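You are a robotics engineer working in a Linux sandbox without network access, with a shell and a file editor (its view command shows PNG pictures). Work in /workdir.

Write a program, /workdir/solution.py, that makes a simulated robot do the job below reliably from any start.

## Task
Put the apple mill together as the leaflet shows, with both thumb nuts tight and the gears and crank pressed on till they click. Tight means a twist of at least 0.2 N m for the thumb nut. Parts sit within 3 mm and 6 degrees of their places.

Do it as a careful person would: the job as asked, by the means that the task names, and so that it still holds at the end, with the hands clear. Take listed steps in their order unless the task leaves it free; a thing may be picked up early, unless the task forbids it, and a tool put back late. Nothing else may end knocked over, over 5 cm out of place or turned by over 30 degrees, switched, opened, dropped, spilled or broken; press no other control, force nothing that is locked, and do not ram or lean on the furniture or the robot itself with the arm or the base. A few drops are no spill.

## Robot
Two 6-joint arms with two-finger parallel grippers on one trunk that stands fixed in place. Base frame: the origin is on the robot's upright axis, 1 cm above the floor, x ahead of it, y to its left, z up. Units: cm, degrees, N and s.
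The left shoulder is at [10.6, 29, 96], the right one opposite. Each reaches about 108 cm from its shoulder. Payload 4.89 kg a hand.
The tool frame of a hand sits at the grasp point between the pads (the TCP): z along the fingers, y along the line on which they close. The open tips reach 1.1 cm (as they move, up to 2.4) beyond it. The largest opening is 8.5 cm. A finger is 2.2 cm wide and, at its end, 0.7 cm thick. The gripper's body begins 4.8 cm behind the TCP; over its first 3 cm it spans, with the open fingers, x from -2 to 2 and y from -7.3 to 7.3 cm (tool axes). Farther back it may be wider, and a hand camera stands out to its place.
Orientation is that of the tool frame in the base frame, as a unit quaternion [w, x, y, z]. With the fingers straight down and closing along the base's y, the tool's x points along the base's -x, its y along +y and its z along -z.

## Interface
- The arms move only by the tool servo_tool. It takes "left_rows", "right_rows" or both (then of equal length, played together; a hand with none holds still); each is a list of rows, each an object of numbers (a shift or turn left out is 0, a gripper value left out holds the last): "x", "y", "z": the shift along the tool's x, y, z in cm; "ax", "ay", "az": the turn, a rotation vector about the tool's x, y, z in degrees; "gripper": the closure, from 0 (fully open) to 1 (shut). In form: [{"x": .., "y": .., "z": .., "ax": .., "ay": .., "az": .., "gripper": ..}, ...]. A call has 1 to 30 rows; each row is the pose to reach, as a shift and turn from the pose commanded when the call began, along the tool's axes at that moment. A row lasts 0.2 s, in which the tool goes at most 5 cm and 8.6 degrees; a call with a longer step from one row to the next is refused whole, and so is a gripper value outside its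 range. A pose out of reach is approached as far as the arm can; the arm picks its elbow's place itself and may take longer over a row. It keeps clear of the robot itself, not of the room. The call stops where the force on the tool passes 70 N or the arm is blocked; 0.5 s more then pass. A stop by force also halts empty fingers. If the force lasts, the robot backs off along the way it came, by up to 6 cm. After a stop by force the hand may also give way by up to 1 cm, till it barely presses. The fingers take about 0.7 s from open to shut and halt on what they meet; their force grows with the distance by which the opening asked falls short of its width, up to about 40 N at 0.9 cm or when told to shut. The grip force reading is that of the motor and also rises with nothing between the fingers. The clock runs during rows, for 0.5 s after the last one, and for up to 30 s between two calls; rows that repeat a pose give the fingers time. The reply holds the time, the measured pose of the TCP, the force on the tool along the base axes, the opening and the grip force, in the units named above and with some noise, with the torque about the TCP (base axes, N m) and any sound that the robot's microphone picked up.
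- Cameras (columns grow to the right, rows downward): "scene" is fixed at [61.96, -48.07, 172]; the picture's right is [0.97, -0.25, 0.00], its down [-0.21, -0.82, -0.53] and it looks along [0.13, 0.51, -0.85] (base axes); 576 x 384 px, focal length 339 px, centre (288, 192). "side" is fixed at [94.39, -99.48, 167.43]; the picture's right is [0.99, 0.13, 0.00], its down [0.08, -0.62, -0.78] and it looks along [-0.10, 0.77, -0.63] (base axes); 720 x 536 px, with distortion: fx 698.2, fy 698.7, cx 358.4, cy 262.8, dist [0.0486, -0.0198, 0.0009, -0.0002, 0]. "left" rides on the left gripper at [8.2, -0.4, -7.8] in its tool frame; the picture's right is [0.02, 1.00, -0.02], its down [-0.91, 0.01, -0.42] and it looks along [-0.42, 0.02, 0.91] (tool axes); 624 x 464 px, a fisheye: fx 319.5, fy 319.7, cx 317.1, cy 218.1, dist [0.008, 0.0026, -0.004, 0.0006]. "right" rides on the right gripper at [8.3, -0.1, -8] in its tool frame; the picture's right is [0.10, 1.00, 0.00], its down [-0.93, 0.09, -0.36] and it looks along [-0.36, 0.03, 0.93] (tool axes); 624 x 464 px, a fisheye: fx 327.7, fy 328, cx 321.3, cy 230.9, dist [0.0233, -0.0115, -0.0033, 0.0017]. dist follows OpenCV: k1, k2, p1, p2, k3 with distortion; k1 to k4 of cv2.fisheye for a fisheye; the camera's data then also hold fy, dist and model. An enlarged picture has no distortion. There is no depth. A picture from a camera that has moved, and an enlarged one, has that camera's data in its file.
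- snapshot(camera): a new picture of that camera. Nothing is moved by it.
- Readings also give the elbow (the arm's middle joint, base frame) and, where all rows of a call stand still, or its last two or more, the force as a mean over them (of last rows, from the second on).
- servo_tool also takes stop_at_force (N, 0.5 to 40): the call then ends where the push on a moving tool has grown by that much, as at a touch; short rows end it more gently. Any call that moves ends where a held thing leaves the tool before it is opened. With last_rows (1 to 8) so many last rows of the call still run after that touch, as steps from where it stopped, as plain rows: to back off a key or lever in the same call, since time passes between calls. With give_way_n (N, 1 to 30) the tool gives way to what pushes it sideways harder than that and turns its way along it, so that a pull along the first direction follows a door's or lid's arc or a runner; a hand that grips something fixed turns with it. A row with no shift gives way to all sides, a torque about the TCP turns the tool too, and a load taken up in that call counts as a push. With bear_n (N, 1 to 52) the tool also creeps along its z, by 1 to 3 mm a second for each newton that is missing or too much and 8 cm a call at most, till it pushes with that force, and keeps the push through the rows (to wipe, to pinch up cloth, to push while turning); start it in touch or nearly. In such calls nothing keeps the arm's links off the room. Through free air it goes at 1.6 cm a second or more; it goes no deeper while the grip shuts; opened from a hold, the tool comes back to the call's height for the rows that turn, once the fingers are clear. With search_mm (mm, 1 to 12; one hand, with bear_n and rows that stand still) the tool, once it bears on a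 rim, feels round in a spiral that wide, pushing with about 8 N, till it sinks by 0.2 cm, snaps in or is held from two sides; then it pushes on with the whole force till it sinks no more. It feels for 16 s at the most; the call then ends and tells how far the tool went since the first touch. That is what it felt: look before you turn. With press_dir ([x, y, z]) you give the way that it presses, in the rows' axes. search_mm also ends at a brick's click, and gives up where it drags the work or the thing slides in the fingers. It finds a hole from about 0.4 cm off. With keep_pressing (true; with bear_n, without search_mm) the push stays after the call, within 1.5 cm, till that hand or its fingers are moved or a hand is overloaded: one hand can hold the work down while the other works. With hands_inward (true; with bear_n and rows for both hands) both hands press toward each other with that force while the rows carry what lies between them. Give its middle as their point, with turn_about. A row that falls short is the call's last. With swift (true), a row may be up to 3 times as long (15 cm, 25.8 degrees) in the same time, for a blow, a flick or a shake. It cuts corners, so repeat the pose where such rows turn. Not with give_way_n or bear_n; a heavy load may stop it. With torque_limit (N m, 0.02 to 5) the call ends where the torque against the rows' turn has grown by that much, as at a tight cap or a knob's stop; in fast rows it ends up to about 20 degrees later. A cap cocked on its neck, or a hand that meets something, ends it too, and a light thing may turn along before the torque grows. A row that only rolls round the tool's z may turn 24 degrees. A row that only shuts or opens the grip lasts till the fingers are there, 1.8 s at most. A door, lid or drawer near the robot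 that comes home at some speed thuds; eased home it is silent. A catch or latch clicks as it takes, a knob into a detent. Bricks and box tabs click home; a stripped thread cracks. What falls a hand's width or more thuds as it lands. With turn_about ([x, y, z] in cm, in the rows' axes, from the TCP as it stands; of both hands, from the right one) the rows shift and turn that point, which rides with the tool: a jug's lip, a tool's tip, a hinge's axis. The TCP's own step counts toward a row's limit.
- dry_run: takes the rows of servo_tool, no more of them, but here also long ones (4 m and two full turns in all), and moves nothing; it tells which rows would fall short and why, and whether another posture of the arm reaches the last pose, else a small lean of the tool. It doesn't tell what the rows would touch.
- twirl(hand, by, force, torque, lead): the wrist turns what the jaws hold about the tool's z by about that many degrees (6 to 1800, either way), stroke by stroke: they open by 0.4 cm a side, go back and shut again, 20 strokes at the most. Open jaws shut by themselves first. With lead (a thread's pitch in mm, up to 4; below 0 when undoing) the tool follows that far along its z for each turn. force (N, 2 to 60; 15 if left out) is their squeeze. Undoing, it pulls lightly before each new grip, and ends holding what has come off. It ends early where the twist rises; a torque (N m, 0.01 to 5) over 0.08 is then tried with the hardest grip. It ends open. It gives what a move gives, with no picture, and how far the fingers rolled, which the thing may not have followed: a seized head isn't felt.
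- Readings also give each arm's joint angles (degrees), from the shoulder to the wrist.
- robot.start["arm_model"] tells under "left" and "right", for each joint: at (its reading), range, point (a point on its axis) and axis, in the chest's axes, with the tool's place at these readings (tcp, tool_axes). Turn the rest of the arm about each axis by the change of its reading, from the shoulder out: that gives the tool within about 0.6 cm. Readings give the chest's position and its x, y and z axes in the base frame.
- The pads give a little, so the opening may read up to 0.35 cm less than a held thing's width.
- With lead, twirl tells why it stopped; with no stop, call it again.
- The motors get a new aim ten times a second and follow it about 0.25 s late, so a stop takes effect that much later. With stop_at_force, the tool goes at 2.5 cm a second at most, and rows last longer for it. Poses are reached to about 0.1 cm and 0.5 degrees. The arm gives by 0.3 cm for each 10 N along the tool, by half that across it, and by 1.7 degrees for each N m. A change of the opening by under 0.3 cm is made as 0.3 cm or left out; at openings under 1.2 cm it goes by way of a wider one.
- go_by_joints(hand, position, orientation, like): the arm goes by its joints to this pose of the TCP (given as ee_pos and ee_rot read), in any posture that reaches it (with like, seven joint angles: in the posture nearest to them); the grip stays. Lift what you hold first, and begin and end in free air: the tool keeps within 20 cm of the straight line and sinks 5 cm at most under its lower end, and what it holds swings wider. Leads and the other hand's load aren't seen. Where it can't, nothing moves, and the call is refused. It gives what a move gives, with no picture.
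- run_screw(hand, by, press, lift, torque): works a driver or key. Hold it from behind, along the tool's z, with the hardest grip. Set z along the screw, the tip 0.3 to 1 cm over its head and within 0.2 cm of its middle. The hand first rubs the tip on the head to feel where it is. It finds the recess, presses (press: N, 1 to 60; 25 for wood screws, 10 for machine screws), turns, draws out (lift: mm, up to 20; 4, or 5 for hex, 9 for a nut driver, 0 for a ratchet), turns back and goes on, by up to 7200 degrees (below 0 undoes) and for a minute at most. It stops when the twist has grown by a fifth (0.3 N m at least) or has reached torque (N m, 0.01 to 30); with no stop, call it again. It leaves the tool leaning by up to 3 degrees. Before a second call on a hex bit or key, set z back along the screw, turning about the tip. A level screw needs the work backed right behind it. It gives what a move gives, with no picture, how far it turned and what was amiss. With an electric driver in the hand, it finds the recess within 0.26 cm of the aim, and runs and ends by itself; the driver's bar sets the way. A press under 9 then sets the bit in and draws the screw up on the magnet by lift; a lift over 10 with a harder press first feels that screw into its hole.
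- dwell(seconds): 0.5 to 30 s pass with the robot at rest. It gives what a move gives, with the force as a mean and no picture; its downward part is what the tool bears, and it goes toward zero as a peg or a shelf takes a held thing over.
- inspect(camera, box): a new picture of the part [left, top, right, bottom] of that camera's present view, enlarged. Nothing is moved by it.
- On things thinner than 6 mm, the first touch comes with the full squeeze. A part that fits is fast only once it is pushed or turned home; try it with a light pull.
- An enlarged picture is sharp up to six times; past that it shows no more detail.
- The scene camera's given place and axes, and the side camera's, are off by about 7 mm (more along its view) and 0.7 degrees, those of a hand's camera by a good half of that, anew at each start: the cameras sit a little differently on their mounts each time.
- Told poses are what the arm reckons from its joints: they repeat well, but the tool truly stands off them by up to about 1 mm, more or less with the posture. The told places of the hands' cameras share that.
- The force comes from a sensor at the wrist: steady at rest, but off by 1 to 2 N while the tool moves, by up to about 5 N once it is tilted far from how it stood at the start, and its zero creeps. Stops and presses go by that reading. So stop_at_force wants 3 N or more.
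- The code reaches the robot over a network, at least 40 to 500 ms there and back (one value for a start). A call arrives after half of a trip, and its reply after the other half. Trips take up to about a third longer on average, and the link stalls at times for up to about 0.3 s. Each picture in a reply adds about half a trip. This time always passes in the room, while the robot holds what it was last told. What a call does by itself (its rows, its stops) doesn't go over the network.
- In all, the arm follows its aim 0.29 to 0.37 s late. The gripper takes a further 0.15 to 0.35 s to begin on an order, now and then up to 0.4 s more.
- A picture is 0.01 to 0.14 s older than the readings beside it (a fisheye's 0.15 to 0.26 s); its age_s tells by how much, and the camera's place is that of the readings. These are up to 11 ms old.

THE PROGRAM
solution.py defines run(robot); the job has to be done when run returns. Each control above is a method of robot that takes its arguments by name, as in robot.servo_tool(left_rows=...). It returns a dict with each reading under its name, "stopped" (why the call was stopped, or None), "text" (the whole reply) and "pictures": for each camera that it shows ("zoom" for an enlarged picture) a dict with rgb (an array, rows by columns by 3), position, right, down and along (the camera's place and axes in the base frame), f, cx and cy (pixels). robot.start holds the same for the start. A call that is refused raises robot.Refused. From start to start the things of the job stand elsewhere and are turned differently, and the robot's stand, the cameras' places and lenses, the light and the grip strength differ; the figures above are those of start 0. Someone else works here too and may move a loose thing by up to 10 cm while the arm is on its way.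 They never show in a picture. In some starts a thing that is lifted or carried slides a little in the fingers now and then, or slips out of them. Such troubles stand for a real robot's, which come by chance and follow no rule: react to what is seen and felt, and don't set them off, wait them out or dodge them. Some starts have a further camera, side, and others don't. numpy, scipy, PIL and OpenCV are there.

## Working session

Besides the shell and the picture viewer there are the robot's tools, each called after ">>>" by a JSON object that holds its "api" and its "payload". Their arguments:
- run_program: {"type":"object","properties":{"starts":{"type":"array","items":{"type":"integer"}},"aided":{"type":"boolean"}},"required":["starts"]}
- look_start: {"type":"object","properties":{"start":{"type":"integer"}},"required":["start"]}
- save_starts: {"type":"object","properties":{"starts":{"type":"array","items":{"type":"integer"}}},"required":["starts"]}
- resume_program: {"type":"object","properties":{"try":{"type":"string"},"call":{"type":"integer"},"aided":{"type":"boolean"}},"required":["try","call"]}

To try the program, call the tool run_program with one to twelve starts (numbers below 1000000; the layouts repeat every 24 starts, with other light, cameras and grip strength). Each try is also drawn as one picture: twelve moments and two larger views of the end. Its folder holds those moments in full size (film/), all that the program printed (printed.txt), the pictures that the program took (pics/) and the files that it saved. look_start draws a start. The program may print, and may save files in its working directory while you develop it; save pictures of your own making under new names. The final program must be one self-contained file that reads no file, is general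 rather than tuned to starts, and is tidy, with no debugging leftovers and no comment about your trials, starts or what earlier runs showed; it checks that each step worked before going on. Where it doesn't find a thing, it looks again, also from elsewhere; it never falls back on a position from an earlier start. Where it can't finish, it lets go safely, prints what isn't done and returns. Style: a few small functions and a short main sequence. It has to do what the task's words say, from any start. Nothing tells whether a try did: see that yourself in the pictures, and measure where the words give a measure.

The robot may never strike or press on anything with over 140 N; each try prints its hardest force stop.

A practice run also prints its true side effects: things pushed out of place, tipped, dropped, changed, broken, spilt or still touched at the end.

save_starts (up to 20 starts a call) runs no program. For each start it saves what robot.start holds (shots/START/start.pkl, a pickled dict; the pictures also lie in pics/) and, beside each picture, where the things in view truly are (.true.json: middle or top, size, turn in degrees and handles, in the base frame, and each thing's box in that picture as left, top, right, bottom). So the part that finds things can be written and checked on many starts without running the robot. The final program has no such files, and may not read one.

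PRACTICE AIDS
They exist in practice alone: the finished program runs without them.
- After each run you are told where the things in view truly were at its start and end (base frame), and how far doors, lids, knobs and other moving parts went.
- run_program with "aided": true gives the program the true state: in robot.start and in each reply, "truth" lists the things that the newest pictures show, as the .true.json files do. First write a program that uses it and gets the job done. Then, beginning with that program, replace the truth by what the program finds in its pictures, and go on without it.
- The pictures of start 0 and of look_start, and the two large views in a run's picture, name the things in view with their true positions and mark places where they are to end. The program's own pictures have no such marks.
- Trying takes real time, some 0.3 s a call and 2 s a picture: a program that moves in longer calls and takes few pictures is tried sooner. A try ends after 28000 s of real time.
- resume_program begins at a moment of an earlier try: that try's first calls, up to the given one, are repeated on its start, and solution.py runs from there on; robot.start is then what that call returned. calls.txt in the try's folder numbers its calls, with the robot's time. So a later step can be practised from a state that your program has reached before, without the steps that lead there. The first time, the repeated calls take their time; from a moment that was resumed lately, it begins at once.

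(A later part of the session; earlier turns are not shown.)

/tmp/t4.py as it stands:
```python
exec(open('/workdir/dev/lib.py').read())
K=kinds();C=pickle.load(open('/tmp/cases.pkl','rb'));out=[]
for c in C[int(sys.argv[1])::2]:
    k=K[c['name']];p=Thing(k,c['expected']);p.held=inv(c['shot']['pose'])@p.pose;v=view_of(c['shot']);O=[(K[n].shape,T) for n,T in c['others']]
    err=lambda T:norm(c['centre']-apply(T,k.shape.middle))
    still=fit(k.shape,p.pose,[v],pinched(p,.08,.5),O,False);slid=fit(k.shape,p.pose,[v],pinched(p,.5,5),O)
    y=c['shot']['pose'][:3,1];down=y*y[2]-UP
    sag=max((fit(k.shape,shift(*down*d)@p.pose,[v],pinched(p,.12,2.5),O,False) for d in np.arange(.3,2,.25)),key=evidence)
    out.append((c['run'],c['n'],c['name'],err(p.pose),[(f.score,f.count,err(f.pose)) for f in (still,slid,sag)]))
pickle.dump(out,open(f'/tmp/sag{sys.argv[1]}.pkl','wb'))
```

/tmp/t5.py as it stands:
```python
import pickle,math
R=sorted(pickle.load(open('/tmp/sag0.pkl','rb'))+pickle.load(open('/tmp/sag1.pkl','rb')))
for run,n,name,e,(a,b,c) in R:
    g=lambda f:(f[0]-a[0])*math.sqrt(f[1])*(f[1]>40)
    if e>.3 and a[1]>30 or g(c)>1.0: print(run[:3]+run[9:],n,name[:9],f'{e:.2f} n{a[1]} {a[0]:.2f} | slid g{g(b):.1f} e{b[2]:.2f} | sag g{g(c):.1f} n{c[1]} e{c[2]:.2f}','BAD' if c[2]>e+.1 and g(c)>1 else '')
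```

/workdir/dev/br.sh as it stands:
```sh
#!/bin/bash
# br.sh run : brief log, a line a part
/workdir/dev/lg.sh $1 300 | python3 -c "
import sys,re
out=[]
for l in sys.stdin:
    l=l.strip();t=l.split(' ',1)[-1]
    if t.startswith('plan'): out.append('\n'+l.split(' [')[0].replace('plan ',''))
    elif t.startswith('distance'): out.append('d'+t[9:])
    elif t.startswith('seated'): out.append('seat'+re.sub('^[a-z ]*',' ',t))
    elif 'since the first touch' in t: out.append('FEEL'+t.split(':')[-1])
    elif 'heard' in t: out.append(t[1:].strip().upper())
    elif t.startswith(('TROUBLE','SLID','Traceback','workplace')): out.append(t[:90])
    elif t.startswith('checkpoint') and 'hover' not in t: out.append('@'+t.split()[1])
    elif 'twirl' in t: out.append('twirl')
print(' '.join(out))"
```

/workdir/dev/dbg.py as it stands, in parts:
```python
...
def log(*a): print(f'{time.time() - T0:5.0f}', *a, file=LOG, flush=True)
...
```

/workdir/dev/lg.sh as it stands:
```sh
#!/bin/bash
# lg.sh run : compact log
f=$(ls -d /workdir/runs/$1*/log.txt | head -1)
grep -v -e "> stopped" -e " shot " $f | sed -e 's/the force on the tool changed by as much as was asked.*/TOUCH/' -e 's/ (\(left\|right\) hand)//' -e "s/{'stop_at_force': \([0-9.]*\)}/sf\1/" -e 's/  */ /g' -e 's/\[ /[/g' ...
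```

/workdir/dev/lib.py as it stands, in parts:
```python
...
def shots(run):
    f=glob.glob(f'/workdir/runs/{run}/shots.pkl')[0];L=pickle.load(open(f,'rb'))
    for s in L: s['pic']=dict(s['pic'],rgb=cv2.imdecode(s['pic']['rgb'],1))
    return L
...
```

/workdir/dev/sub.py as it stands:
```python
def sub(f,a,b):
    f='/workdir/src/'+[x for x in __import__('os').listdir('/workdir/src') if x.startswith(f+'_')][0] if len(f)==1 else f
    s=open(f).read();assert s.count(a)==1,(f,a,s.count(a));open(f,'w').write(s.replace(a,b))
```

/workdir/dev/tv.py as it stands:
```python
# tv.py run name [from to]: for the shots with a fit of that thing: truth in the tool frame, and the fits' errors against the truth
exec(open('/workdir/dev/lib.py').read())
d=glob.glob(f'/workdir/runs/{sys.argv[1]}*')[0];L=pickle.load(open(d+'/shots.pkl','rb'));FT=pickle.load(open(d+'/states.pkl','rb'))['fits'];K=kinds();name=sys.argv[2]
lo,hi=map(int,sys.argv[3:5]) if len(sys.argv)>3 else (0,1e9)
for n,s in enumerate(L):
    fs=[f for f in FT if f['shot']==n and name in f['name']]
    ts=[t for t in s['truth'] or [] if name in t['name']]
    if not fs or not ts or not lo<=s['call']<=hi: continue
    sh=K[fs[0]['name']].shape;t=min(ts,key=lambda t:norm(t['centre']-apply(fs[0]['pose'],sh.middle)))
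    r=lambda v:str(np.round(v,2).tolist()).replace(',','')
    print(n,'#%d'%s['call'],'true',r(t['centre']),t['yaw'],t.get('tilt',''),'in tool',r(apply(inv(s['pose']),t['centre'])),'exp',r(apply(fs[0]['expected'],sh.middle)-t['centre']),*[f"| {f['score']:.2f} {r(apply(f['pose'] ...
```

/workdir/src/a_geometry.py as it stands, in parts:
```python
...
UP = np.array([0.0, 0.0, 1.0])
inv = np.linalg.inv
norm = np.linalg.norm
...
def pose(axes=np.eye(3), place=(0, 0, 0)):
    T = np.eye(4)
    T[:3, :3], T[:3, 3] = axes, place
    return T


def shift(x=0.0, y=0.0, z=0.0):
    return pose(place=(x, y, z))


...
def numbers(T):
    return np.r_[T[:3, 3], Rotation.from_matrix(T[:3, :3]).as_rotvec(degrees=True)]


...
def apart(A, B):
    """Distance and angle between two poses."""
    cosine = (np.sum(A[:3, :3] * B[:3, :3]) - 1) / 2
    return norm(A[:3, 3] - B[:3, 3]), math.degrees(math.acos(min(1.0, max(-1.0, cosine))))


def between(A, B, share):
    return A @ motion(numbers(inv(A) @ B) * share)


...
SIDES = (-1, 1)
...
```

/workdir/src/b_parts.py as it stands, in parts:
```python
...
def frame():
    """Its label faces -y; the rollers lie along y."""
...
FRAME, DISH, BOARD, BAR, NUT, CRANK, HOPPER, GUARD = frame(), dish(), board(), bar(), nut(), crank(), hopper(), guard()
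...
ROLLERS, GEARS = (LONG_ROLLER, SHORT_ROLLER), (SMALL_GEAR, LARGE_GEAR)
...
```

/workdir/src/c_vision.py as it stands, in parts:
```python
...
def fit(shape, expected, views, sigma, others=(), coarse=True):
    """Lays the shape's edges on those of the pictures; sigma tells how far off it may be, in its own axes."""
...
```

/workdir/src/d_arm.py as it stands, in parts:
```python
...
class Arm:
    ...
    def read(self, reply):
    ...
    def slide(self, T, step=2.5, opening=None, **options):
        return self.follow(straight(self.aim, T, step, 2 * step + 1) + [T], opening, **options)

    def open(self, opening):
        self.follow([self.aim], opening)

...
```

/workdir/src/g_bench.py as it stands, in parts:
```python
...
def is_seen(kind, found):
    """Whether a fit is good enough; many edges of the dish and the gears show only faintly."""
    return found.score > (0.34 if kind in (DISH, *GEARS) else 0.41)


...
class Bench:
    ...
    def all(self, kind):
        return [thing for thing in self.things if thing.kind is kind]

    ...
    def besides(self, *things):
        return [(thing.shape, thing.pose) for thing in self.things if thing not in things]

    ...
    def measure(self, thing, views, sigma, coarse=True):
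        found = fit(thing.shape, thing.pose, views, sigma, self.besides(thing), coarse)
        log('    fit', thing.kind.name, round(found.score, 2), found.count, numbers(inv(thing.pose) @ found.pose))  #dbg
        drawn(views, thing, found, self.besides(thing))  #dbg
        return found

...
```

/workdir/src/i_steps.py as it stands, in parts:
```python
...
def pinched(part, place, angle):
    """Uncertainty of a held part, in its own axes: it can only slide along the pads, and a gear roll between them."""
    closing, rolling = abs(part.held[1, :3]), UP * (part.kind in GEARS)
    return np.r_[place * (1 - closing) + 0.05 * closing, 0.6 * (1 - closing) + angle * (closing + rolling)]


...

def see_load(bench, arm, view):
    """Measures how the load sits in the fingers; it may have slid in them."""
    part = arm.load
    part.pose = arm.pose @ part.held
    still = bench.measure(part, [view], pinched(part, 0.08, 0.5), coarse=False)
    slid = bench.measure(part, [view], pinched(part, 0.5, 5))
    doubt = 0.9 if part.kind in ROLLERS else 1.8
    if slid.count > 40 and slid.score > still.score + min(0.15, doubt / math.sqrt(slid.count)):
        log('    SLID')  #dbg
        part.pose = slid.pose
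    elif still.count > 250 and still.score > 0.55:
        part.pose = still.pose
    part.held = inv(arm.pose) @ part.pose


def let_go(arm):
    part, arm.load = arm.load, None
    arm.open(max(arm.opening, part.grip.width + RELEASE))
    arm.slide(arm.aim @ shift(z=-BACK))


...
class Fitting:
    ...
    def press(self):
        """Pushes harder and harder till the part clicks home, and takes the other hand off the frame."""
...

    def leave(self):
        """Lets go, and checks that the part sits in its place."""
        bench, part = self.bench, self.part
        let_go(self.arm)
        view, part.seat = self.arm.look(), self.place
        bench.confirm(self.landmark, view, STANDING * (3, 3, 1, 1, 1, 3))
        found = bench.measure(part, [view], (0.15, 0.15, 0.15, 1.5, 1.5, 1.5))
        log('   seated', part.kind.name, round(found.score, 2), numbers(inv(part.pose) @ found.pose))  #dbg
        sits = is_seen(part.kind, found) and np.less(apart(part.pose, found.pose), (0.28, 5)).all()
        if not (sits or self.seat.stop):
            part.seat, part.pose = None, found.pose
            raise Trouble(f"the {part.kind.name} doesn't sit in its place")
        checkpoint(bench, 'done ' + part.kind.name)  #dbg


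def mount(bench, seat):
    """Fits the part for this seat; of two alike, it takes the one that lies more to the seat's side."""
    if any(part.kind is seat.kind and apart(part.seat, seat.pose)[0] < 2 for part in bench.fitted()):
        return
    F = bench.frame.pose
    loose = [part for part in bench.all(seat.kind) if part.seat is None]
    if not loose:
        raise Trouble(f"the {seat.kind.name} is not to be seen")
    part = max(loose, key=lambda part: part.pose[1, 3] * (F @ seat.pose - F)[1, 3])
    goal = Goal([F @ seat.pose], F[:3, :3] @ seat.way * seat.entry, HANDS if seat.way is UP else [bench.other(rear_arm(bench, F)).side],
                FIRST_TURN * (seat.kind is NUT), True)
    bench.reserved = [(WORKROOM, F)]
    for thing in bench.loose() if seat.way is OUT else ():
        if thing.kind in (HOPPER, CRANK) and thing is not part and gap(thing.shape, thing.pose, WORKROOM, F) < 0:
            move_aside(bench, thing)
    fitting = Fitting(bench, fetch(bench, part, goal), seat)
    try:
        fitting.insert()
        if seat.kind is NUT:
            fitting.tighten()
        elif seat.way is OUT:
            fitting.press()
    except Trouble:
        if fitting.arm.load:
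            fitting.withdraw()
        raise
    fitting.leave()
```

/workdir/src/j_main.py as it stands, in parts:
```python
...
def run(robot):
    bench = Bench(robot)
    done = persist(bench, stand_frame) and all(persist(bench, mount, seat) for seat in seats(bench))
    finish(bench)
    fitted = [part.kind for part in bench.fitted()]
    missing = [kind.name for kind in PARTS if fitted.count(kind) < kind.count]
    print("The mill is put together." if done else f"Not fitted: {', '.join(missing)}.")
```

```bash
cd /workdir && sed -i "s/^    k=K\[c\['name'\]\];/    c['shot']=dict(c['shot'],pic=dict(c['shot']['pic'],rgb=cv2.imdecode(c['shot']['pic']['rgb'],1)));k=K[c['name']];/" /tmp/t4.py && (python3 /tmp/t4.py 0 & python3 /tmp/t4.py 1; wait); python3 /tmp/t5.py > /tmp/o1.txt; wc -l /tmp/o1.txt; grep -c BAD /tmp/o1.txt; head -100 /tmp/o1.txt
```

```text
63 /tmp/o1.txt
2
02210 41 pulp dish 0.74 n249 0.39 | slid g1.9 e0.11 | sag g1.9 n262 e0.10 
02210 42 pulp dish 0.77 n182 0.35 | slid g0.9 e0.25 | sag g1.7 n173 e0.04 
02210 43 pulp dish 0.72 n149 0.32 | slid g2.5 e0.29 | sag g1.8 n156 e0.11 
02210 56 scraper b 0.45 n96 0.44 | slid g1.9 e0.13 | sag g1.7 n99 e0.14 
0230 52 bearing b 2.37 n57 0.12 | slid g0.8 e2.36 | sag g0.4 n73 e2.13 
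0230 162 finger gu 0.18 n77 0.72 | slid g1.8 e0.20 | sag g1.2 n85 e0.22 
0231 17 crank 0.08 n199 0.56 | slid g1.6 e0.09 | sag g1.8 n203 e0.08 
0232 89 thumb nut 0.40 n101 0.61 | slid g-0.0 e0.47 | sag g-0.5 n102 e0.59 
0232 90 thumb nut 0.42 n101 0.58 | slid g0.1 e0.46 | sag g-0.3 n102 e0.61 
0232 91 thumb nut 0.42 n101 0.59 | slid g-0.0 e0.51 | sag g-0.2 n102 e0.62 
0232 92 thumb nut 0.41 n101 0.60 | slid g0.0 e0.46 | sag g-0.5 n102 e0.61 
0232 93 thumb nut 0.47 n101 0.42 | slid g1.4 e0.22 | sag g-0.7 n94 e1.92 
0232 94 thumb nut 0.46 n101 0.47 | slid g1.3 e0.21 | sag g-1.4 n102 e1.72 
0232 95 thumb nut 0.42 n101 0.43 | slid g1.3 e0.17 | sag g-1.0 n102 e1.68 
0232 96 thumb nut 0.38 n101 0.42 | slid g1.9 e0.11 | sag g-0.5 n102 e0.65 
0240 92 small gea 0.18 n233 0.32 | slid g2.9 e0.15 | sag g1.8 n220 e1.21 BAD
0265 31 long roll 0.34 n198 0.32 | slid g2.3 e0.06 | sag g2.3 n205 e0.10 
0265 46 scraper b 0.35 n127 0.50 | slid g2.0 e0.12 | sag g1.9 n129 e0.09 
0266 34 long roll 0.34 n175 0.39 | slid g2.3 e0.08 | sag g2.2 n177 e0.07 
0266 56 bearing b 0.34 n102 0.77 | slid g0.6 e0.16 | sag g0.7 n106 e0.16 
0266 57 bearing b 0.36 n102 0.77 | slid g0.7 e0.14 | sag g0.8 n106 e0.14 
0266 58 bearing b 0.32 n95 0.68 | slid g1.6 e0.09 | sag g1.6 n100 e0.08 
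0266 116 thumb nut 0.40 n104 0.22 | slid g1.9 e0.15 | sag g1.2 n104 e1.18 BAD
0267 92 thumb nut 0.32 n95 0.64 | slid g0.0 e0.25 | sag g-2.6 n97 e0.48 
0291 17 crank 0.12 n200 0.55 | slid g1.7 e0.14 | sag g1.7 n203 e0.12 
0291 59 scraper b 0.35 n57 0.60 | slid g0.9 e0.12 | sag g0.9 n61 e0.17 
0291 60 scraper b 0.41 n57 0.55 | slid g1.6 e0.11 | sag g1.3 n61 e0.15 
0293 68 large gea 0.35 n332 0.51 | slid g0.6 e0.21 | sag g-0.4 n330 e0.31 
0293 69 large gea 0.34 n332 0.50 | slid g0.5 e0.20 | sag g-0.9 n330 e0.35 
0293 71 large gea 0.34 n302 0.51 | slid g0.5 e0.20 | sag g-0.5 n292 e0.31 
0297 49 short rol 0.33 n195 0.38 | slid g1.4 e0.09 | sag g1.4 n199 e0.07 
0297 51 short rol 0.32 n182 0.49 | slid g0.7 e0.11 | sag g0.5 n184 e0.10 
0297 53 short rol 0.31 n195 0.44 | slid g0.9 e0.10 | sag g0.9 n196 e0.11 
0297 54 short rol 0.31 n195 0.46 | slid g0.7 e0.09 | sag g0.6 n196 e0.11 
0297 55 short rol 0.31 n195 0.45 | slid g1.0 e0.10 | sag g0.8 n199 e0.09 
03056 36 long roll 0.32 n169 0.51 | slid g0.1 e0.31 | sag g0.1 n174 e0.31 
03056 37 long roll 0.33 n155 0.55 | slid g0.6 e0.28 | sag g0.5 n158 e0.28 
03056 76 small gea 0.33 n223 0.38 | slid g1.2 e0.37 | sag g0.6 n212 e2.17 
03056 78 small gea 0.31 n223 0.37 | slid g1.3 e0.23 | sag g0.6 n214 e1.61 
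03056 79 small gea 0.34 n223 0.33 | slid g3.2 e0.19 | sag g0.5 n210 e1.43 
03056 94 crank 1.37 n187 0.24 | slid g3.9 e0.31 | sag g1.2 n188 e1.08 
03056 98 crank 0.34 n214 0.60 | slid g0.2 e0.32 | sag g-0.7 n215 e0.24 
03057 17 pulp dish 0.38 n274 0.47 | slid g2.0 e0.04 | sag g2.0 n276 e0.02 
03057 22 pulp dish 0.45 n238 0.40 | slid g0.9 e0.21 | sag g-0.8 n243 e0.21 
03057 27 pulp dish 0.40 n238 0.40 | slid g1.4 e0.27 | sag g-0.6 n243 e0.23 
03057 32 pulp dish 0.38 n238 0.39 | slid g1.4 e0.24 | sag g-0.6 n243 e0.20 
03057 36 pulp dish 0.84 n238 0.21 | slid g3.1 e0.15 | sag g1.2 n243 e0.50 
03059 17 pulp dish 0.40 n258 0.49 | slid g1.0 e0.08 | sag g1.1 n258 e0.08 
03059 39 scraper b 1.76 n70 0.48 | slid g0.8 e1.47 | sag g2.1 n86 e0.12 
03059 40 scraper b 1.78 n70 0.46 | slid g-0.0 e1.86 | sag g1.9 n83 e0.11 
03059 41 scraper b 1.78 n67 0.40 | slid g0.4 e1.69 | sag g1.6 n83 e0.13 
03059 42 scraper b 1.74 n70 0.43 | slid g0.8 e1.42 | sag g2.1 n83 e0.10 
03059 43 scraper b 1.76 n70 0.47 | slid g0.4 e1.73 | sag g1.6 n83 e0.10 
03059 44 scraper b 1.76 n67 0.36 | slid g1.3 e1.80 | sag g1.7 n80 e0.18 
03059 45 scraper b 1.72 n70 0.38 | slid g1.7 e1.15 | sag g2.4 n86 e0.10 
03059 46 scraper b 1.15 n68 0.57 | slid g-0.5 e1.06 | sag g0.2 n74 e0.36 
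03059 47 scraper b 1.14 n68 0.57 | slid g-0.2 e1.14 | sag g0.2 n74 e0.34 
03059 48 scraper b 1.16 n68 0.61 | slid g0.3 e1.10 | sag g-0.5 n86 e0.40 
03059 49 scraper b 1.10 n65 0.43 | slid g0.7 e0.96 | sag g0.0 n71 e0.29 
03059 50 scraper b 1.20 n68 0.53 | slid g2.2 e0.17 | sag g1.1 n76 e0.23 
03077 42 long roll 0.36 n181 0.29 | slid g2.7 e0.04 | sag g2.8 n185 e0.05 
03077 77 thumb nut 0.38 n106 0.57 | slid g0.5 e0.47 | sag g-2.1 n104 e0.61 
03077 132 finger gu 0.30 n98 0.60 | slid g1.9 e0.10 | sag g1.8 n106 e0.03 
```

```bash
cd /workdir && cat > /tmp/t6.py <<'EOF'
import pickle,math,numpy as np
R=sorted(pickle.load(open('/tmp/sag0.pkl','rb'))+pickle.load(open('/tmp/sag1.pkl','rb')))
for th in (.4,.6,.8,1):
    L=[(run[:3]+run[9:],n,name,round(e,2),round(c[2],2)) for run,n,name,e,(a,b,c) in R if c[1]>40 and (c[0]-a[0])*math.sqrt(c[1])>th and 'gear' not in name and 'nut' not in name]
    print(th,len(L),sum(l[4]<l[3]-.07 for l in L),[(*l[:3],float(l[3]),float(l[4])) for l in L if l[4]>l[3]+.07])
EOF
python3 /tmp/t6.py; dev/br.sh 030_start56 | cut -c1-220 | tail -8; dev/lg.sh 030_start57 170 | awk '/plan thumb nut/{c++} c==1' | head -9;  python3 dev/tv.py 030_start57 "thumb" 496 540; dev/lg.sh 030_start78 170 | grep -B6 -A3 TROUBLE;  python3 dev/tv.py 030_start78 hopper | head -5
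```

```text
0.4 48 38 [('0291', 110, 'crank', 0.18, 0.46), ('03056', 35, 'long roller', 0.16, 0.38)]
0.6 39 32 [('03056', 35, 'long roller', 0.16, 0.38)]
0.8 31 27 []
1 27 24 []
960 thumb nut left 1.2 direct d.62 d.61 d.56 twirl twirl twirl seat .59 [.01 -.09 -.02 -.03 .18 .] @262 
1268 small gear left 5.5 direct d2.54 FEEL [.07, -2.49, -.34] SLID d.16 HEARD: SNAP seat .39 [-.05 .03 .05 -.82 -.82 -1.78] @290 
1370 large gear right 12.9 stopover 
1406 large gear left 5.9 direct d.09 SLID d.2 HEARD: SNAP seat .37 [-.09 -.1 .09 -.18 -1.08 -1.82] @335 
1515 crank right 25.6 stopover 
1551 crank left 8.1 direct SLID SLID d.28 d.29 HEARD: SNAP seat .71 [-.03 -.01 .1 -.51 .66 -.01] @384 
1648 hopper right 1.9 direct d-.0 d-.01 seat .67 [-.03 .08 -.02 -.18 -.16 0] @400 
1681 finger guard left .0 direct d.63 FEEL [.07, -.22, -.65] SLID d.15 seat .82 [.07 -.03 .13 .25 .23 -.01] @418
 1193 plan thumb nut right 7.6 stopover [72. . 74.7] tool z [0 . -1.] [. . -1.]
 1197 #497 l 24 at [39.97 67.97 113.03] err [.04 . -.03 -.11 -.04 -.13] F [-1.1 .7 .8] M [-.07 -.17 .02] w 2.43 
 1201 #498 r 26 at [77.04 -17.32 86.89] err [.02 .11 -.17 -.34 -.13 .07] F [.7 -.9 -.6] M [.08 .12 .06] w 4.35 
 1202 fit thumb nut .73 104 [.02 .08 -.01 0 -.01 -.91]
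 1204 #500 r 3 at [77.07 -17.32 82.75] err [.02 .03 -.04 .23 .01 -.38] F [.4 -.8 -.4] M [.08 .09 .03] w 4.35 
 1206 #501 r 12 sf6 at [77.1 -17.29 77.73] err [-.01 .06 -.02 .22 .13 .19] F [.6 -.4 -.9] M [.0 .11 .06] w 4.35 
 1207 #502 r 1 at [77.11 -17.29 77.76] err [-.02 .04 -.05 -.14 . .08] F [.9 -.9 -.4] M [.09 .17 .04] w .0 
 1207 TROUBLE the fingers missed the thumb nut
 1208 #503 r 1 at [77.11 -17.29 77.75] err [-.02 .04 -.03 -.14 . .08] F [.8 -.8 -.4] M [.07 .14 .03] w .8 
107 #499 true [77.0 -17.3 75.7] 73.0 0 in tool [0.08 -0.01 11.22] exp [0.07 -0.13 -0.0] | 0.73 [0.09 -0.05 -0.01]
121 #534 true [65.1 10.1 75.7] -35.0 0 in tool [9.45 -20.06 26.87] exp [0.06 -0.05 0.0] | 0.80 [0.05 -0.06 -0.0] | 0.13 [11.95 -27.46 -0.02]
122 #537 true [75.3 -10.2 75.7] 61.0 0 in tool [-0.09 -0.34 11.07] exp [0.13 -0.12 -0.02] | 0.66 [0.06 -0.12 -0.02]
 1673 plan hopper right .8 direct [71.6 -3.72 87.65] tool z [.09 -.26 -.96] [.12 .25 -.96]
 1678 #377 l 28 at [39.99 68.01 113.01] err [0 .01 -.01 -.11 -.04 -.03] F [.4 -.9 -2.8] M [.15 .04 -.02] w .0 
 1681 #378 r 15 at [90.02 -48.49 90.08] err [-.04 .08 -.1 -.18 .02 .11] F [.2 .4 -.4] M [-.05 -.01 .01] w 2.2 
 1683 fit hopper .8 534 [. -.01 .04 -.03 -.01 .08]
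 1684 #380 r 3 at [90.42 -49.65 86.14] err [-.03 .01 .05 -.21 .05 .18] F [.5 -.1 .1] M [.03 .03 .0] w 2.2 
 1685 #381 r 11 sf6 at [90.63 -50.17 84.44] err [-.06 -.05 -3.16 -.21 .05 .18] F [.2 -.5 .3] M [.05 .05 .01] w 2.2 stopped in row 6: TOUCH
 1685 TROUBLE the fingers met something on their way to the hopper
 1687 #382 r 1 at [90.64 -50.15 84.44] err [-.02 .01 0 0 . .] F [.2 -.4 -.3] M [.06 -.02 .02] w 2.99 
 1689 #383 r 11 sf10 at [90.1 -48.79 89.23] err [.04 .09 -.01 0 . .] F [.5 -.2 -.3] M [.04 .03 -.01] w 2.99 
 1692 #384 r 23 at [39.99 -68.12 112.96] err [-.08 -.09 .04 .02 -.26 -.23] F [-.3 .3 .3] M [-.02 -.05 .0] w 2.99 
78 #264 true [89.6 14.9 77.5] 92.0 0 in tool [0.91 -5.19 14.65] exp [-0.1 0.03 -0.05] | 0.78 [-0.06 0.06 -0.05]
79 #270 true [93.0 -57.0 80.3] 20.0 0 in tool [0.8 -5.1 5.64] exp [0.05 0.07 -0.02] | 0.79 [0.02 0.09 -0.04] | 0.80 [0.02 0.09 -0.03]
80 #275 true [93.0 -57.0 77.5] 20.0 0 in tool [0.79 -4.97 14.6] exp [0.0 0.0 -0.06] | 0.77 [0.02 -0.0 -0.06]
103 #379 true [93.0 -57.0 77.5] 20.0 0 in tool [0.05 -5.14 14.6] exp [0.02 -0.0 -0.06] | 0.80 [0.02 -0.01 -0.03]
117 #413 true [100.3 -52.9 77.5] 20.0 0 in tool [-24.63 -88.66 6.97] exp [-7.28 -4.11 -0.03] | 0.18 [-7.27 -4.0 -0.03]
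```

```bash
cd /workdir && python3 - <<'EOF'
s=open('src/i_steps.py').read()
a=s.index('def see_load');b=s.index('def let_go')
s=s[:a]+'''def slides(bench, arm, view):
    """Fits of the load as if it had slid in the fingers, each with a doubt; a slide straight down has the least."""
    part, down = arm.load, arm.pose[:3, 1] * arm.pose[2, 1] - UP
    yield 1.8, bench.measure(part, [view], pinched(part, 0.5, 5))
    if part.kind not in (NUT, *GEARS):
        yield 0.8, max((fit(part.shape, shift(*down * depth) @ part.pose, [view], pinched(part, 0.12, 2.5),
                            bench.besides(part), coarse=False) for depth in np.arange(0.3, 2, 0.25)), key=evidence)


def see_load(bench, arm, view):
    """Measures how the load sits in the fingers."""
    part = arm.load
    part.pose = arm.pose @ part.held
    still = bench.measure(part, [view], pinched(part, 0.08, 0.5), coarse=False)
    options = [(still.score, still.pose if still.count > 250 and still.score > 0.55 else part.pose)]
    options += [(slid.score - min(0.15, doubt / math.sqrt(slid.count)), slid.pose)
                for doubt, slid in slides(bench, arm, view) if slid.count > 40 and is_seen(part.kind, slid)]
    if max(options, key=first) is not options[0]: log('    SLID', numbers(inv(part.pose) @ max(options, key=first)[1]))  #dbg
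    part.pose = max(options, key=first)[1]
    part.held = inv(arm.pose) @ part.pose


'''+s[b:]
open('src/i_steps.py','w').write(s)
EOF
cat > dev/judge.py <<'EOF'
# judge.py RUN...: each part's true offset from its seat, from the last truths in the shots (aided runs), or from pasted text on stdin
import sys,re,glob,pickle,numpy as np
def seatmid():
    return {'pulp dish':[(0,0,3.675)],'long roller':[(2.9,-1.6,11.47)],'short roller':[(-2.9,-.55,11.47)],'scraper board':[(6.6,0,12.375),(-6.6,0,12.375)],'bearing bar':[(0,7.1,12.75),(0,-7.1,12.75)],
    'thumb nut':[(0,7.1,14.35),(0,-7.1,14.35)],'hopper':[(0,0,18.75)],'finger guard':[(0,0,22.8)],'large gear':[(2.9,-9.55,11.47)],'small gear':[(-2.9,-9.55,11.47)],'crank':[(2.9,-13.9,8.47)]}
for l in sys.stdin:
    T=[(m[1],np.array(eval(m[2])),float(m[3])) for m in re.finditer(r'([a-z][a-z ]+) middle (\[.*?\]), turned (-?[\d.]+)',l)]
    if not T: continue
    _,c,y=T[0];a=np.radians(y);R=np.array([[np.cos(a),-np.sin(a),0],[np.sin(a),np.cos(a),0],[0,0,1]]);out=[]
    for n,p,yaw in T[1:]:
        if n in seatmid():
            q=(p-c)@R+(0,-1.25,7.15);e=min((q-s for s in seatmid()[n]),key=np.linalg.norm);out.append((round(float(np.linalg.norm(e)),2),n,e.round(2).tolist(),round((yaw-y+90)%180-90)))
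    print(l.split(':')[0],len(out),sorted(out)[::-1][:3],'turn',max(abs(o[3]) for o in out if 'nut' not in o[1] and 'gear' not in o[1]))
EOF
python3 dev/judge.py <<'EOF'
56: mill frame middle [71.3, 1.5, 81.3], turned -179.0 degrees; pulp dish middle [71.4, 0.2, 77.8], turned 1.0 degrees; hopper middle [71.5, 0.2, 92.9], turned 1.0 degrees; finger guard middle [71.6, 0.1, 97.0], turned -179.0 degrees; crank middle [68.2, 14.0, 82.6], turned -179.0 degrees
78: mill frame middle [71.0, -5.0, 80.4], turned -24.0 degrees; pulp dish middle [71.6, -3.8, 76.9], turned -24.0 degrees; hopper middle [71.6, -4.0, 92.0], turned 156.0 degrees; finger guard middle [71.5, -4.0, 96.0], turned 156.0 degrees; crank middle [68.6, -17.7, 81.7], turned -24.0 degrees
EOF
grep -h seated runs/029*/log.txt runs/030*/log.txt | grep -e dish -e hopper -e guard | cut -c9-120 | sort
```

```text
56 4 [(0.32, 'finger guard', [-0.28, 0.16, 0.05], 0), (0.19, 'hopper', [-0.18, 0.05, 0.0], 0), (0.1, 'pulp dish', [-0.08, 0.05, -0.02], 0)] turn 0
78 4 [(0.17, 'hopper', [0.14, -0.09, -0.0], 0), (0.15, 'finger guard', [0.05, -0.13, -0.05], 0), (0.11, 'pulp dish', [0.06, 0.09, -0.02], 0)] turn 0
 seated finger guard 0.82 [ 0.07 -0.03  0.13  0.25  0.23 -0.01]
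 seated finger guard 0.82 [-0.03 -0.05  0.18  0.27 -0.35 -0.09]
 seated finger guard 0.85 [ 0.02  0.    0.17 -0.06  0.22  0.19]
 seated finger guard 0.86 [-0.07 -0.02  0.04  0.08  0.22  0.01]
 seated finger guard 0.88 [ 0.07 -0.01  0.06 -0.08  0.06 -0.08]
 seated finger guard 0.88 [-0.03  0.01  0.09 -0.28 -0.16  0.19]
 seated finger guard 0.9 [ 0.09  0.02  0.09 -0.1   0.23  0.04]
 seated finger guard 0.93 [ 0.07 -0.01  0.07  0.1   0.57  0.12]
 seated finger guard 0.94 [-0.01  0.02  0.1  -0.12  0.66 -0.18]
 seated hopper 0.67 [ 0.02 -0.01  0.04  0.15 -0.12  0.18]
 seated hopper 0.67 [-0.    0.12 -0.03 -0.74 -0.04  0.32]
 seated hopper 0.67 [-0.03  0.08 -0.02 -0.18 -0.16 -0.  ]
 seated hopper 0.73 [-0.01 -0.01 -0.01  0.42 -0.05 -0.25]
 seated hopper 0.76 [ 0.06  0.12 -0.04 -0.72 -0.39  0.06]
 seated hopper 0.77 [ 0.   -0.05  0.05 -0.15  0.04  0.04]
 seated hopper 0.78 [-0.02  0.01  0.06 -0.2  -0.08  0.09]
 seated hopper 0.78 [-0.06  0.01 -0.08  0.26  0.08  0.03]
 seated hopper 0.79 [ 0.08  0.03 -0.04 -0.14 -0.09 -0.02]
 seated pulp dish 0.42 [-0.06  0.13  0.05 -0.24 -0.23 -0.56]
 seated pulp dish 0.52 [-0.05  0.05  0.02  0.36 -1.05 -0.46]
 seated pulp dish 0.57 [-0.01  0.05 -0.03 -0.23  0.4   0.03]
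 seated pulp dish 0.57 [-0.05 -0.07  0.01  0.01  0.42 -0.48]
 seated pulp dish 0.57 [-0.06 -0.05 -0.03 -0.71 -0.51 -0.07]
 seated pulp dish 0.59 [ 0.09 -0.03  0.03  0.07 -0.33  0.  ]
 seated pulp dish 0.61 [ 0.01 -0.03 -0.03 -0.22 -0.03 -0.1 ]
 seated pulp dish 0.61 [-0.01  0.04 -0.04 -0.68 -0.15 -0.09]
 seated pulp dish 0.62 [ 0.04  0.05 -0.03  0.23 -0.4   0.34]
```

```bash
cd /workdir && cat > dev/lasttruth.py <<'EOF'
import sys,glob,pickle
for d in sorted(sum((glob.glob(f'/workdir/runs/{a}*') for a in sys.argv[1:]),[])):
    L=pickle.load(open(d+'/shots.pkl','rb'));tr=sorted(L[-1]['truth'] or [],key=lambda t:t['name']!='mill frame')
    if tr and tr[0]['name']=='mill frame': print(d.split('/')[-1]+': '+'; '.join(f"{t['name']} middle {t['centre']}, turned {t['yaw']}" for t in tr))
EOF
python3 dev/lasttruth.py 022 023_start[024] 024_start0 026_start5 029 030 | python3 dev/judge.py; dev/lg.sh 030_start56 170 | awk '/plan hopper/{s=""} {s=s"\n"$0} END{print s}' | grep -v -e checkpoint | tail -42 | cut -c1-175; python3 dev/tv.py 030_start56 guard;python3 dev/tv.py 030_start56 hopper 380 500; python3 dev/tv.py 030_start56 frame 380 500
```

```text
022_start10 14 [(0.18, 'pulp dish', [0.08, -0.15, 0.07], 0), (0.16, 'scraper board', [-0.02, -0.13, 0.07], 0), (0.15, 'bearing bar', [-0.1, -0.05, 0.1], 0)] turn 1
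023_start0 14 [(0.8, 'thumb nut', [0.08, -0.04, 0.8], 17), (0.8, 'thumb nut', [0.02, -0.01, 0.8], -29), (0.21, 'finger guard', [0.19, -0.06, 0.05], 0)] turn 1
023_start2 14 [(0.81, 'thumb nut', [-0.1, 0.05, 0.8], 30), (0.8, 'thumb nut', [-0.0, 0.05, 0.8], -30), (0.22, 'large gear', [-0.2, 0.0, 0.08], -1)] turn 1
023_start4 14 [(0.71, 'thumb nut', [-0.11, 0.02, 0.7], -30), (0.7, 'thumb nut', [0.03, 0.0, 0.7], 60), (0.25, 'finger guard', [-0.18, 0.16, -0.05], 0)] turn 0
024_start0 14 [(0.8, 'thumb nut', [-0.01, 0.02, 0.8], -28), (0.8, 'thumb nut', [-0.03, -0.0, 0.8], -14), (0.33, 'pulp dish', [-0.17, -0.03, 0.28], 0)] turn 1
026_start5 14 [(0.81, 'thumb nut', [0.09, 0.07, 0.8], -18), (0.8, 'thumb nut', [-0.02, 0.04, 0.8], 84), (0.18, 'hopper', [-0.14, -0.05, 0.1], 0)] turn 0
029_start1 14 [(0.14, 'small gear', [-0.12, 0.06, -0.02], 0), (0.13, 'finger guard', [-0.03, -0.11, 0.05], 0), (0.1, 'scraper board', [-0.05, -0.09, -0.02], 0)] turn 0
029_start3 14 [(0.29, 'finger guard', [-0.28, -0.07, -0.05], 0), (0.21, 'hopper', [-0.18, -0.09, 0.0], 0), (0.12, 'bearing bar', [-0.11, 0.06, 0.0], 0)] turn 0
029_start7 14 [(0.18, 'hopper', [-0.07, -0.13, 0.1], 0), (0.17, 'small gear', [0.06, -0.14, 0.08], 0), (0.16, 'finger guard', [-0.07, -0.13, 0.05], 0)] turn 0
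030_start56 14 [(0.32, 'finger guard', [-0.28, 0.16, 0.05], 0), (0.19, 'hopper', [-0.18, 0.05, 0.0], 0), (0.14, 'scraper board', [0.03, 0.13, -0.02], 0)] turn 0
030_start57 14 [(0.15, 'small gear', [0.11, -0.07, 0.08], 0), (0.14, 'hopper', [-0.1, -0.0, 0.1], -1), (0.14, 'bearing bar', [0.04, -0.09, 0.1], 0)] turn 1
030_start59 14 [(0.22, 'finger guard', [0.18, -0.12, 0.05], 1), (0.13, 'short roller', [0.05, 0.12, -0.02], 0), (0.13, 'hopper', [0.13, -0.04, -0.0], 1)] turn 1
030_start74 14 [(0.21, 'finger guard', [-0.2, 0.05, 0.05], 1), (0.15, 'thumb nut', [-0.1, -0.05, 0.1], -86), (0.15, 'hopper', [-0.1, 0.05, 0.1], 0)] turn 1
030_start77 14 [(0.17, 'pulp dish', [-0.07, -0.13, 0.07], 0), (0.17, 'bearing bar', [0.08, 0.12, 0.1], 0), (0.16, 'large gear', [0.1, 0.1, 0.08], 0)] turn 1
030_start78 14 [(0.18, 'short roller', [0.12, 0.14, -0.02], 0), (0.17, 'hopper', [0.14, -0.09, -0.0], 0), (0.15, 'finger guard', [0.05, -0.13, -0.05], 0)] turn 0
 1676 fit hopper .68 413 [.02 .01 . -.03 -.13 -.03]
 1676 fit hopper .68 379 [.05 .01 . -.02 -.24 0]
 1676 fit frame .62 250 [. .02 -.01 .22 .01 .01]
 1676 distance -.01
 1679 #398 r 1 at [70.98 -6.3 97.19] err [-.01 0 .01 0 -.11 -.02] F [.2 -.3 .3] M [.06 .01 .04] w 1.4 
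 1680 #399 r 5 at [67.85 -8.75 105.3] err [.04 -.03 -.02 0 -.11 -.02] F [1.1 .5 -.4] M [-.03 .1 -.01] w 1.4 
 1681 fit frame .71 439 [.05 -.02 -.02 .05 -.06 -.03]
 1681 fit hopper .67 562 [-.03 .08 -.02 -.18 -.16 0]
 1681 seated hopper .67 [-.03 .08 -.02 -.18 -.16 0]
 1681 plan finger guard left .0 direct [71.24 .3 95.94] tool z [0 . -1.] [. 0 -1.]
 1684 #401 r 25 at [40.04 -68.06 112.82] err [-.07 -.01 .18 -.21 .09 -.08] F [.9 .4 -.6] M [-.05 .11 .0] w 1.4 
 1687 #402 l 16 at [69.2 68.52 86.11] err [-.13 -.05 -.14 .16 -.46 -.05] F [.6 .5 .] M [-.04 .1 -.03] w 4.03 
 1689 fit finger guard .78 116 [-.05 .05 .04 . -.01 -.08]
 1689 #404 l 3 at [69.06 68.59 82.04] err [-.04 -.02 -.03 -.32 -.01 -.13] F [. .1 .7] M [-.01 .0 -.03] w 4.03 
 1691 #405 l 12 sf6 at [69.1 68.63 77.09] err [-.09 .01 -.08 -.31 -.13 -.13] F [.6 .2 .4] M [-.03 .13 -.01] w 4.03 
 1693 #406 l 1 at [69.1 68.63 77.09] err [-.04 .01 -.04 -.09 -.01 -.24] F [.5 .2 .1] M [-.02 -.02 .01] w 2.41 
 1695 #407 l 7 sf16 at [69.06 68.61 80.04] err [. -.01 .01 -.2 -.13 -.09] F [.4 .3 -1.4] M [-.03 .06 -.06] w 2.41 
 1702 #408 l 27 at [71.37 .42 103.54] err [-.07 .09 -.27 .39 -.19 .09] F [.9 .6 -1.2] M [-.09 .15 -.01] w 2.41 
 1703 fit finger guard .81 78 [.06 .03 .07 -.08 .18 -.15]
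 1703 fit finger guard .83 76 [.09 .01 .19 -.06 -.29 -.23]
 1703 fit hopper .81 376 [-.22 -.05 .07 .04 -.07 .1]
 1706 #410 l 7 sf6 at [71.58 .45 100.51] err [-.04 .07 .02 . .08 .19] F [. . .1] M [.0 .03 -.01] w 2.41 
 1707 fit finger guard .78 78 [.06 .03 .07 -.12 .14 -.11]
 1707 fit finger guard .83 75 [.1 .01 .24 -.06 -.71 -.26]
 1707 fit hopper .75 335 [.01 -.07 0 -.02 -.06 .05]
 1707 hover off [.03 .03 0 0 .04 -.23]
 1712 #412 l 12 sf6 at [71.63 .46 99.46] err [-.09 .01 -.93 .02 .6 .12] F [.2 . .4] M [.0 .0 -.03] w 2.41 stopped in row 10: TOUCH
 1712 distance .63
 1728 #413 l 3 {'bear_n': 8, 'search_mm': 3, 'press_dir': [-.01025193505613544, .000336450030971011, .9999473909306352]} at [71.65 .24 98.82] err F [-.1 .3 1.3] M [-.04 .
 1728 > the left tool went since the first touch: [.07, -.22, -.65]
 1730 #414 l 2 at [71.65 .23 98.82] err [. -.01 . 0 . 0] F [.3 . .1] M [.02 .09 -.04] w 2.41 
 1731 fit finger guard .62 78 [-.01 .02 .02 -.09 .03 -.09]
 1731 fit finger guard .88 73 [.06 .02 .2 -.1 2.12 -.2]
 1731 SLID
 1731 fit hopper .71 319 [-.16 .11 .02 .05 .06 .04]
 1731 distance .15
 1734 #416 l 1 at [71.65 .24 98.82] err [0 0 0 0 . 0] F [.8 .2 .] M [-.04 .13 -.02] w 3.19 
 1735 #417 l 5 at [71.21 .3 107.76] err [-.01 .05 .05 0 . 0] F [.4 . -1.] M [-.03 .03 -.04] w 3.19 
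 1736 fit hopper .73 463 [.02 .03 0 -.03 .01 -.02]
 1736 fit finger guard .82 116 [.07 -.03 .13 .25 .23 -.01]
 1736 seated finger guard .82 [.07 -.03 .13 .25 .23 -.01]
 1740 #419 l 30 at [39.86 67.94 113.02] err [.14 .06 -.02 -.21 -.09 -.03] F [.6 .3 .6] M [-.01 .06 -.05] w 3.19 
106 #403 true [69.0 68.5 75.3] -176.0 0 in tool [0.27 0.02 10.81] exp [0.07 0.07 0.02] | 0.78 [0.02 0.11 0.06]
107 #409 true [71.2 0.3 101.7] -179.0 1 in tool [0.16 -0.08 1.84] exp [0.08 0.08 0.11] | 0.81 [0.14 0.11 0.17] | 0.83 [0.16 0.1 0.3]
108 #411 true [71.4 0.3 98.7] -179.0 0 in tool [0.18 -0.17 1.83] exp [0.09 0.17 0.09] | 0.78 [0.15 0.21 0.16] | 0.83 [0.18 0.18 0.34]
109 #415 true [71.6 0.1 97.0] -179.0 0 in tool [0.13 -0.14 1.79] exp [0.03 0.14 0.06] | 0.62 [0.02 0.16 0.08] | 0.88 [0.12 0.17 0.27]
110 #418 true [71.6 0.1 97.0] -179.0 0 in tool [0.16 -0.19 10.75] exp [-0.02 0.2 0.12] | 0.82 [0.05 0.16 0.25]
101 #387 true [102.0 -3.0 78.4] -13.0 0 in tool [1.52 5.04 14.72] exp [-0.02 0.02 0.1] | 0.67 [-0.09 -0.02 0.11]
102 #393 true [71.5 0.1 98.1] 1.0 0 in tool [1.6 5.11 5.76] exp [-0.09 -0.1 0.11] | 0.67 [-0.04 -0.09 0.1] | 0.65 [-0.04 -0.08 0.09]
103 #395 true [71.3 0.1 95.6] 1.0 0 in tool [1.57 4.99 5.74] exp [-0.06 0.03 0.11] | 0.65 [-0.06 0.03 0.1] | 0.65 [-0.05 0.04 0.1]
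104 #397 true [71.4 0.2 92.9] 1.0 0 in tool [1.54 5.02 5.75] exp [-0.09 0.0 0.09] | 0.68 [-0.1 -0.01 0.09] | 0.68 [-0.12 -0.01 0.09]
105 #400 true [71.4 0.2 92.9] 1.0 0 in tool [1.51 5.02 14.79] exp [-0.16 0.09 0.09] | 0.67 [-0.12 0.01 0.07]
107 #409 true [71.4 0.2 92.9] 1.0 0 in tool [0.0 -0.09 10.64] exp [-0.16 0.09 0.09] | 0.81 [0.07 0.15 0.15]
108 #411 true [71.4 0.2 92.9] 1.0 0 in tool [0.18 -0.25 7.63] exp [0.07 0.15 0.15] | 0.75 [0.06 0.22 0.15]
109 #415 true [71.5 0.2 92.9] 1.0 0 in tool [0.43 -0.02 5.88] exp [-0.04 0.22 0.15] | 0.71 [0.11 0.11 0.17]
110 #418 true [71.5 0.2 92.9] 1.0 0 in tool [0.47 -0.08 14.84] exp [0.11 0.11 0.17] | 0.73 [0.09 0.08 0.17]
100 #384 true [71.3 1.5 81.3] -179.0 0 in tool [-5.42 2.75 20.92] exp [0.12 -0.15 0.18] | 0.76 [0.09 -0.15 0.17]
102 #393 true [71.3 1.5 81.3] -179.0 0 in tool [7.5 1.72 21.19] exp [0.09 -0.15 0.17] | 0.50 [0.0 -0.07 0.15]
103 #395 true [71.3 1.5 81.3] -179.0 0 in tool [6.44 2.33 19.0] exp [0.0 -0.07 0.15] | 0.53 [-0.01 -0.03 0.13]
104 #397 true [71.3 1.5 81.3] -179.0 0 in tool [5.6 3.01 16.51] exp [-0.01 -0.03 0.13] | 0.62 [-0.01 -0.02 0.12]
105 #400 true [71.3 1.5 81.3] -179.0 0 in tool [5.58 3.01 25.54] exp [-0.01 -0.02 0.12] | 0.71 [-0.05 0.01 0.1]
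```

```bash
cd /workdir && dev/lg.sh 024_start0 170 | awk '/plan pulp/{s=""} {s=s"\n"$0} /seated pulp/{print s}' | grep -v -e checkpoint | tail -24 | cut -c1-175; python3 dev/tv.py 024_start0 dish | tail -5; python3 - <<'EOF'
import glob,pickle,numpy as np
for d in sorted(glob.glob('/workdir/runs/02[2-69]*')+glob.glob('/workdir/runs/030*')):
    L=pickle.load(open(d+'/shots.pkl','rb'));seen=[]
    for s in L:
        t={t['name']:t for t in s['truth'] or []}
        if 'pulp dish' in t and 'mill frame' in t and np.linalg.norm(np.subtract(t['pulp dish']['centre'],t['mill frame']['centre']))<4:
            seen.append((round(t['pulp dish']['foot_top_z'][0]-t['mill frame']['foot_top_z'][0],1),round(t['pulp dish']['foot_top_z'][1]-t['mill frame']['foot_top_z'][0],1),t['pulp dish']['tilt']))
    print(d[-12:],seen[-1:])
EOF
```

```text
 358 #152 l 8 sf5 at [75.94 7.07 79.85] err [-.02 -.02 .02 .11 .08 .01] F [-.5 .1 -1.2] w .28 
 360 #153 l 6 sf6 at [75.95 7.04 79.62] err [.01 -.02 -.75 -.13 -.01 .01] F [-1.1 .8 .9] w .28 stopped in row 5: TOUCH
 360 distance .46
 361 #154 l 3 at [75.95 7.06 79.8] err [-.01 -.02 .07 .11 .08 .01] F [-.7 .8 -1.7] w .28 
 364 #155 l 10 sf5 at [75.95 6.56 79.85] err [-.07 .02 .02 .11 .08 .01] F [-.7 .4 -1.6] w .28 
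 365 #156 l 6 sf6 at [75.96 6.53 79.61] err [-.04 .01 -.74 -.06 .07 .01] F [-.5 .3 .8] w .28 stopped in row 5: TOUCH
 365 distance .44
 367 #157 l 3 at [75.95 6.48 79.87] err [.01 .03 0 .11 .08 .01] F [-.2 .5 -1.7] w .28 
 369 #158 l 7 sf5 at [76.27 6.78 79.87] err [.02 -.04 0 .11 .08 .01] F [-.9 .2 -1.5] w .28 
 370 #159 l 6 sf6 at [76.28 6.77 79.63] err [.03 -.05 -.75 .11 .08 .01] F [-.4 .4 .6] w .28 stopped in row 5: TOUCH
 370 distance .44
 372 #160 l 3 at [76.21 6.8 79.87] err [-.01 .02 0 .11 .08 .01] F [-.2 .5 -1.7] w .28 
 374 #161 l 9 sf5 at [75.59 6.74 79.82] err [0 .08 .05 .11 .08 .01] F [-.5 .2 -2.] w .28 
 376 #162 l 6 sf6 at [75.65 6.8 79.23] err [-.06 .02 -.36 -1.11 .11 .] F [-.4 .4 1.2] w .33 stopped in row 6: TOUCH
 376 distance .17
 378 fit pulp dish .34 105 [-.02 .01 .09 -.02 .29 -.13]
 378 fit pulp dish .42 102 [. -.33 .32 .41 .12 .18]
 378 fit frame .61 239 [.01 -.01 -.01 -.01 .08 .02]
 378 distance .16
 379 #164 l 1 at [75.61 6.8 79.16] err [0 .04 .07 .4 .1 .] F [-.8 .3 .2] w 1.07 
 380 #165 l 5 at [75.76 6.91 88.21] err [-.03 . -.01 .2 .1 .] F [. .7 -.2] w 1.07 
 382 fit frame .79 685 [.03 -.03 .03 .05 -.06 .03]
 382 fit pulp dish .52 334 [-.12 .03 .27 -.05 .79 -.29]
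 382 seated pulp dish .52 [-.12 .03 .27 -.05 .79 -.29]
40 #120 true [70.2 6.1 89.6] -175.0 0 in tool [0.08 5.68 2.58] exp [0.07 0.07 0.13] | 0.44 [0.08 0.05 0.09] | 0.46 [0.09 0.07 0.27]
41 #122 true [70.2 6.1 77.9] -175.0 0 in tool [0.07 5.7 2.54] exp [0.08 0.05 0.09] | 0.38 [0.09 0.03 0.05] | 0.42 [0.11 -0.29 0.23]
42 #124 true [70.2 6.1 77.8] -175.0 0 in tool [0.11 5.6 2.58] exp [-0.02 0.09 0.13] | 0.36 [-0.02 0.07 0.15] | 0.40 [0.01 -0.23 0.26]
43 #163 true [70.0 6.1 76.9] -175.0 2 in tool [0.14 5.66 2.42] exp [0.04 0.12 -0.03] | 0.34 [0.03 0.13 0.06] | 0.42 [0.08 -0.22 0.29]
44 #166 true [70.0 6.1 76.9] -175.0 2 in tool [0.11 5.71 11.33] exp [0.23 0.05 -0.16] | 0.52 [0.13 0.07 0.1]
/022_start10 [(1.4, 5.9, 0)]
s/023_start0 [(1.4, 5.9, 0)]
s/023_start1 []
s/023_start2 [(1.4, 5.9, 0)]
s/023_start4 [(1.4, 5.9, 0)]
s/024_start0 [(1.4, 6.3, 2)]
s/024_start1 []
s/025_start1 []
s/026_start5 [(1.4, 5.9, 0)]
s/026_start6 [(1.4, 5.9, 0)]
s/026_start7 [(1.4, 5.9, 0)]
s/029_start1 [(1.4, 5.9, 0)]
s/029_start3 [(1.4, 5.9, 0)]
s/029_start7 [(1.4, 5.9, 0)]
/030_start56 [(1.4, 5.9, 0)]
/030_start57 [(1.4, 5.9, 0)]
/030_start59 [(1.4, 5.9, 0)]
/030_start74 [(1.4, 5.9, 0)]
/030_start77 [(1.4, 5.9, 0)]
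/030_start78 [(1.4, 5.9, 0)]
```

```bash
cd /workdir && python3 - <<'EOF'
exec(open('dev/sub.py').read())
sub('i','''        sits = is_seen(part.kind, found) and np.less(apart(part.pose, found.pose), (0.28, 5)).all()
        if not (sits or self.seat.stop):
            part.seat, part.pose = None, found.pose
''','''        off = apart(*(T @ shift(*part.shape.middle) for T in (part.pose, found.pose)))
        sits = is_seen(part.kind, found) and np.less(off, (0.18 if part.kind is DISH else 0.27, 5)).all()
        bench.handled = None
        if not (sits or self.seat.stop):
            part.seat, part.pose = None, found.pose
''')
sub('i','''    def leave(self):
''','''    def centre(self):
        """Nudges the guard to both ends of its own and the hopper's play, and leaves it midway."""
        start, ends = self.arm.pose, []
        for s in SIDES:
            if not self.arm.slide(shift(*self.bench.frame.pose[:3, 0] * 0.85 * s) @ start, 0.03, stop_at_force=4):
                ends.append(self.arm.pose)
            self.arm.slide(between(*ends, 0.5) if len(ends) == 2 else start, 0.1)

    def leave(self):
''')
sub('i','''            fitting.press()
''','''            fitting.press()
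        elif seat.kind is GUARD:
            fitting.centre()
''')
EOF
cat dev/resume.py; cat /tmp/from.py
```

```text
import traceback
def run(robot):
    try:
        b = resumed(robot)
        for seat in itertools.islice(seats(b), FROM or len(b.fitted()), None): mount(b, seat)
        clear_hands(b)
    except Exception: log(traceback.format_exc()); print(traceback.format_exc()[-600:])
    dump()
FROM = 9
```

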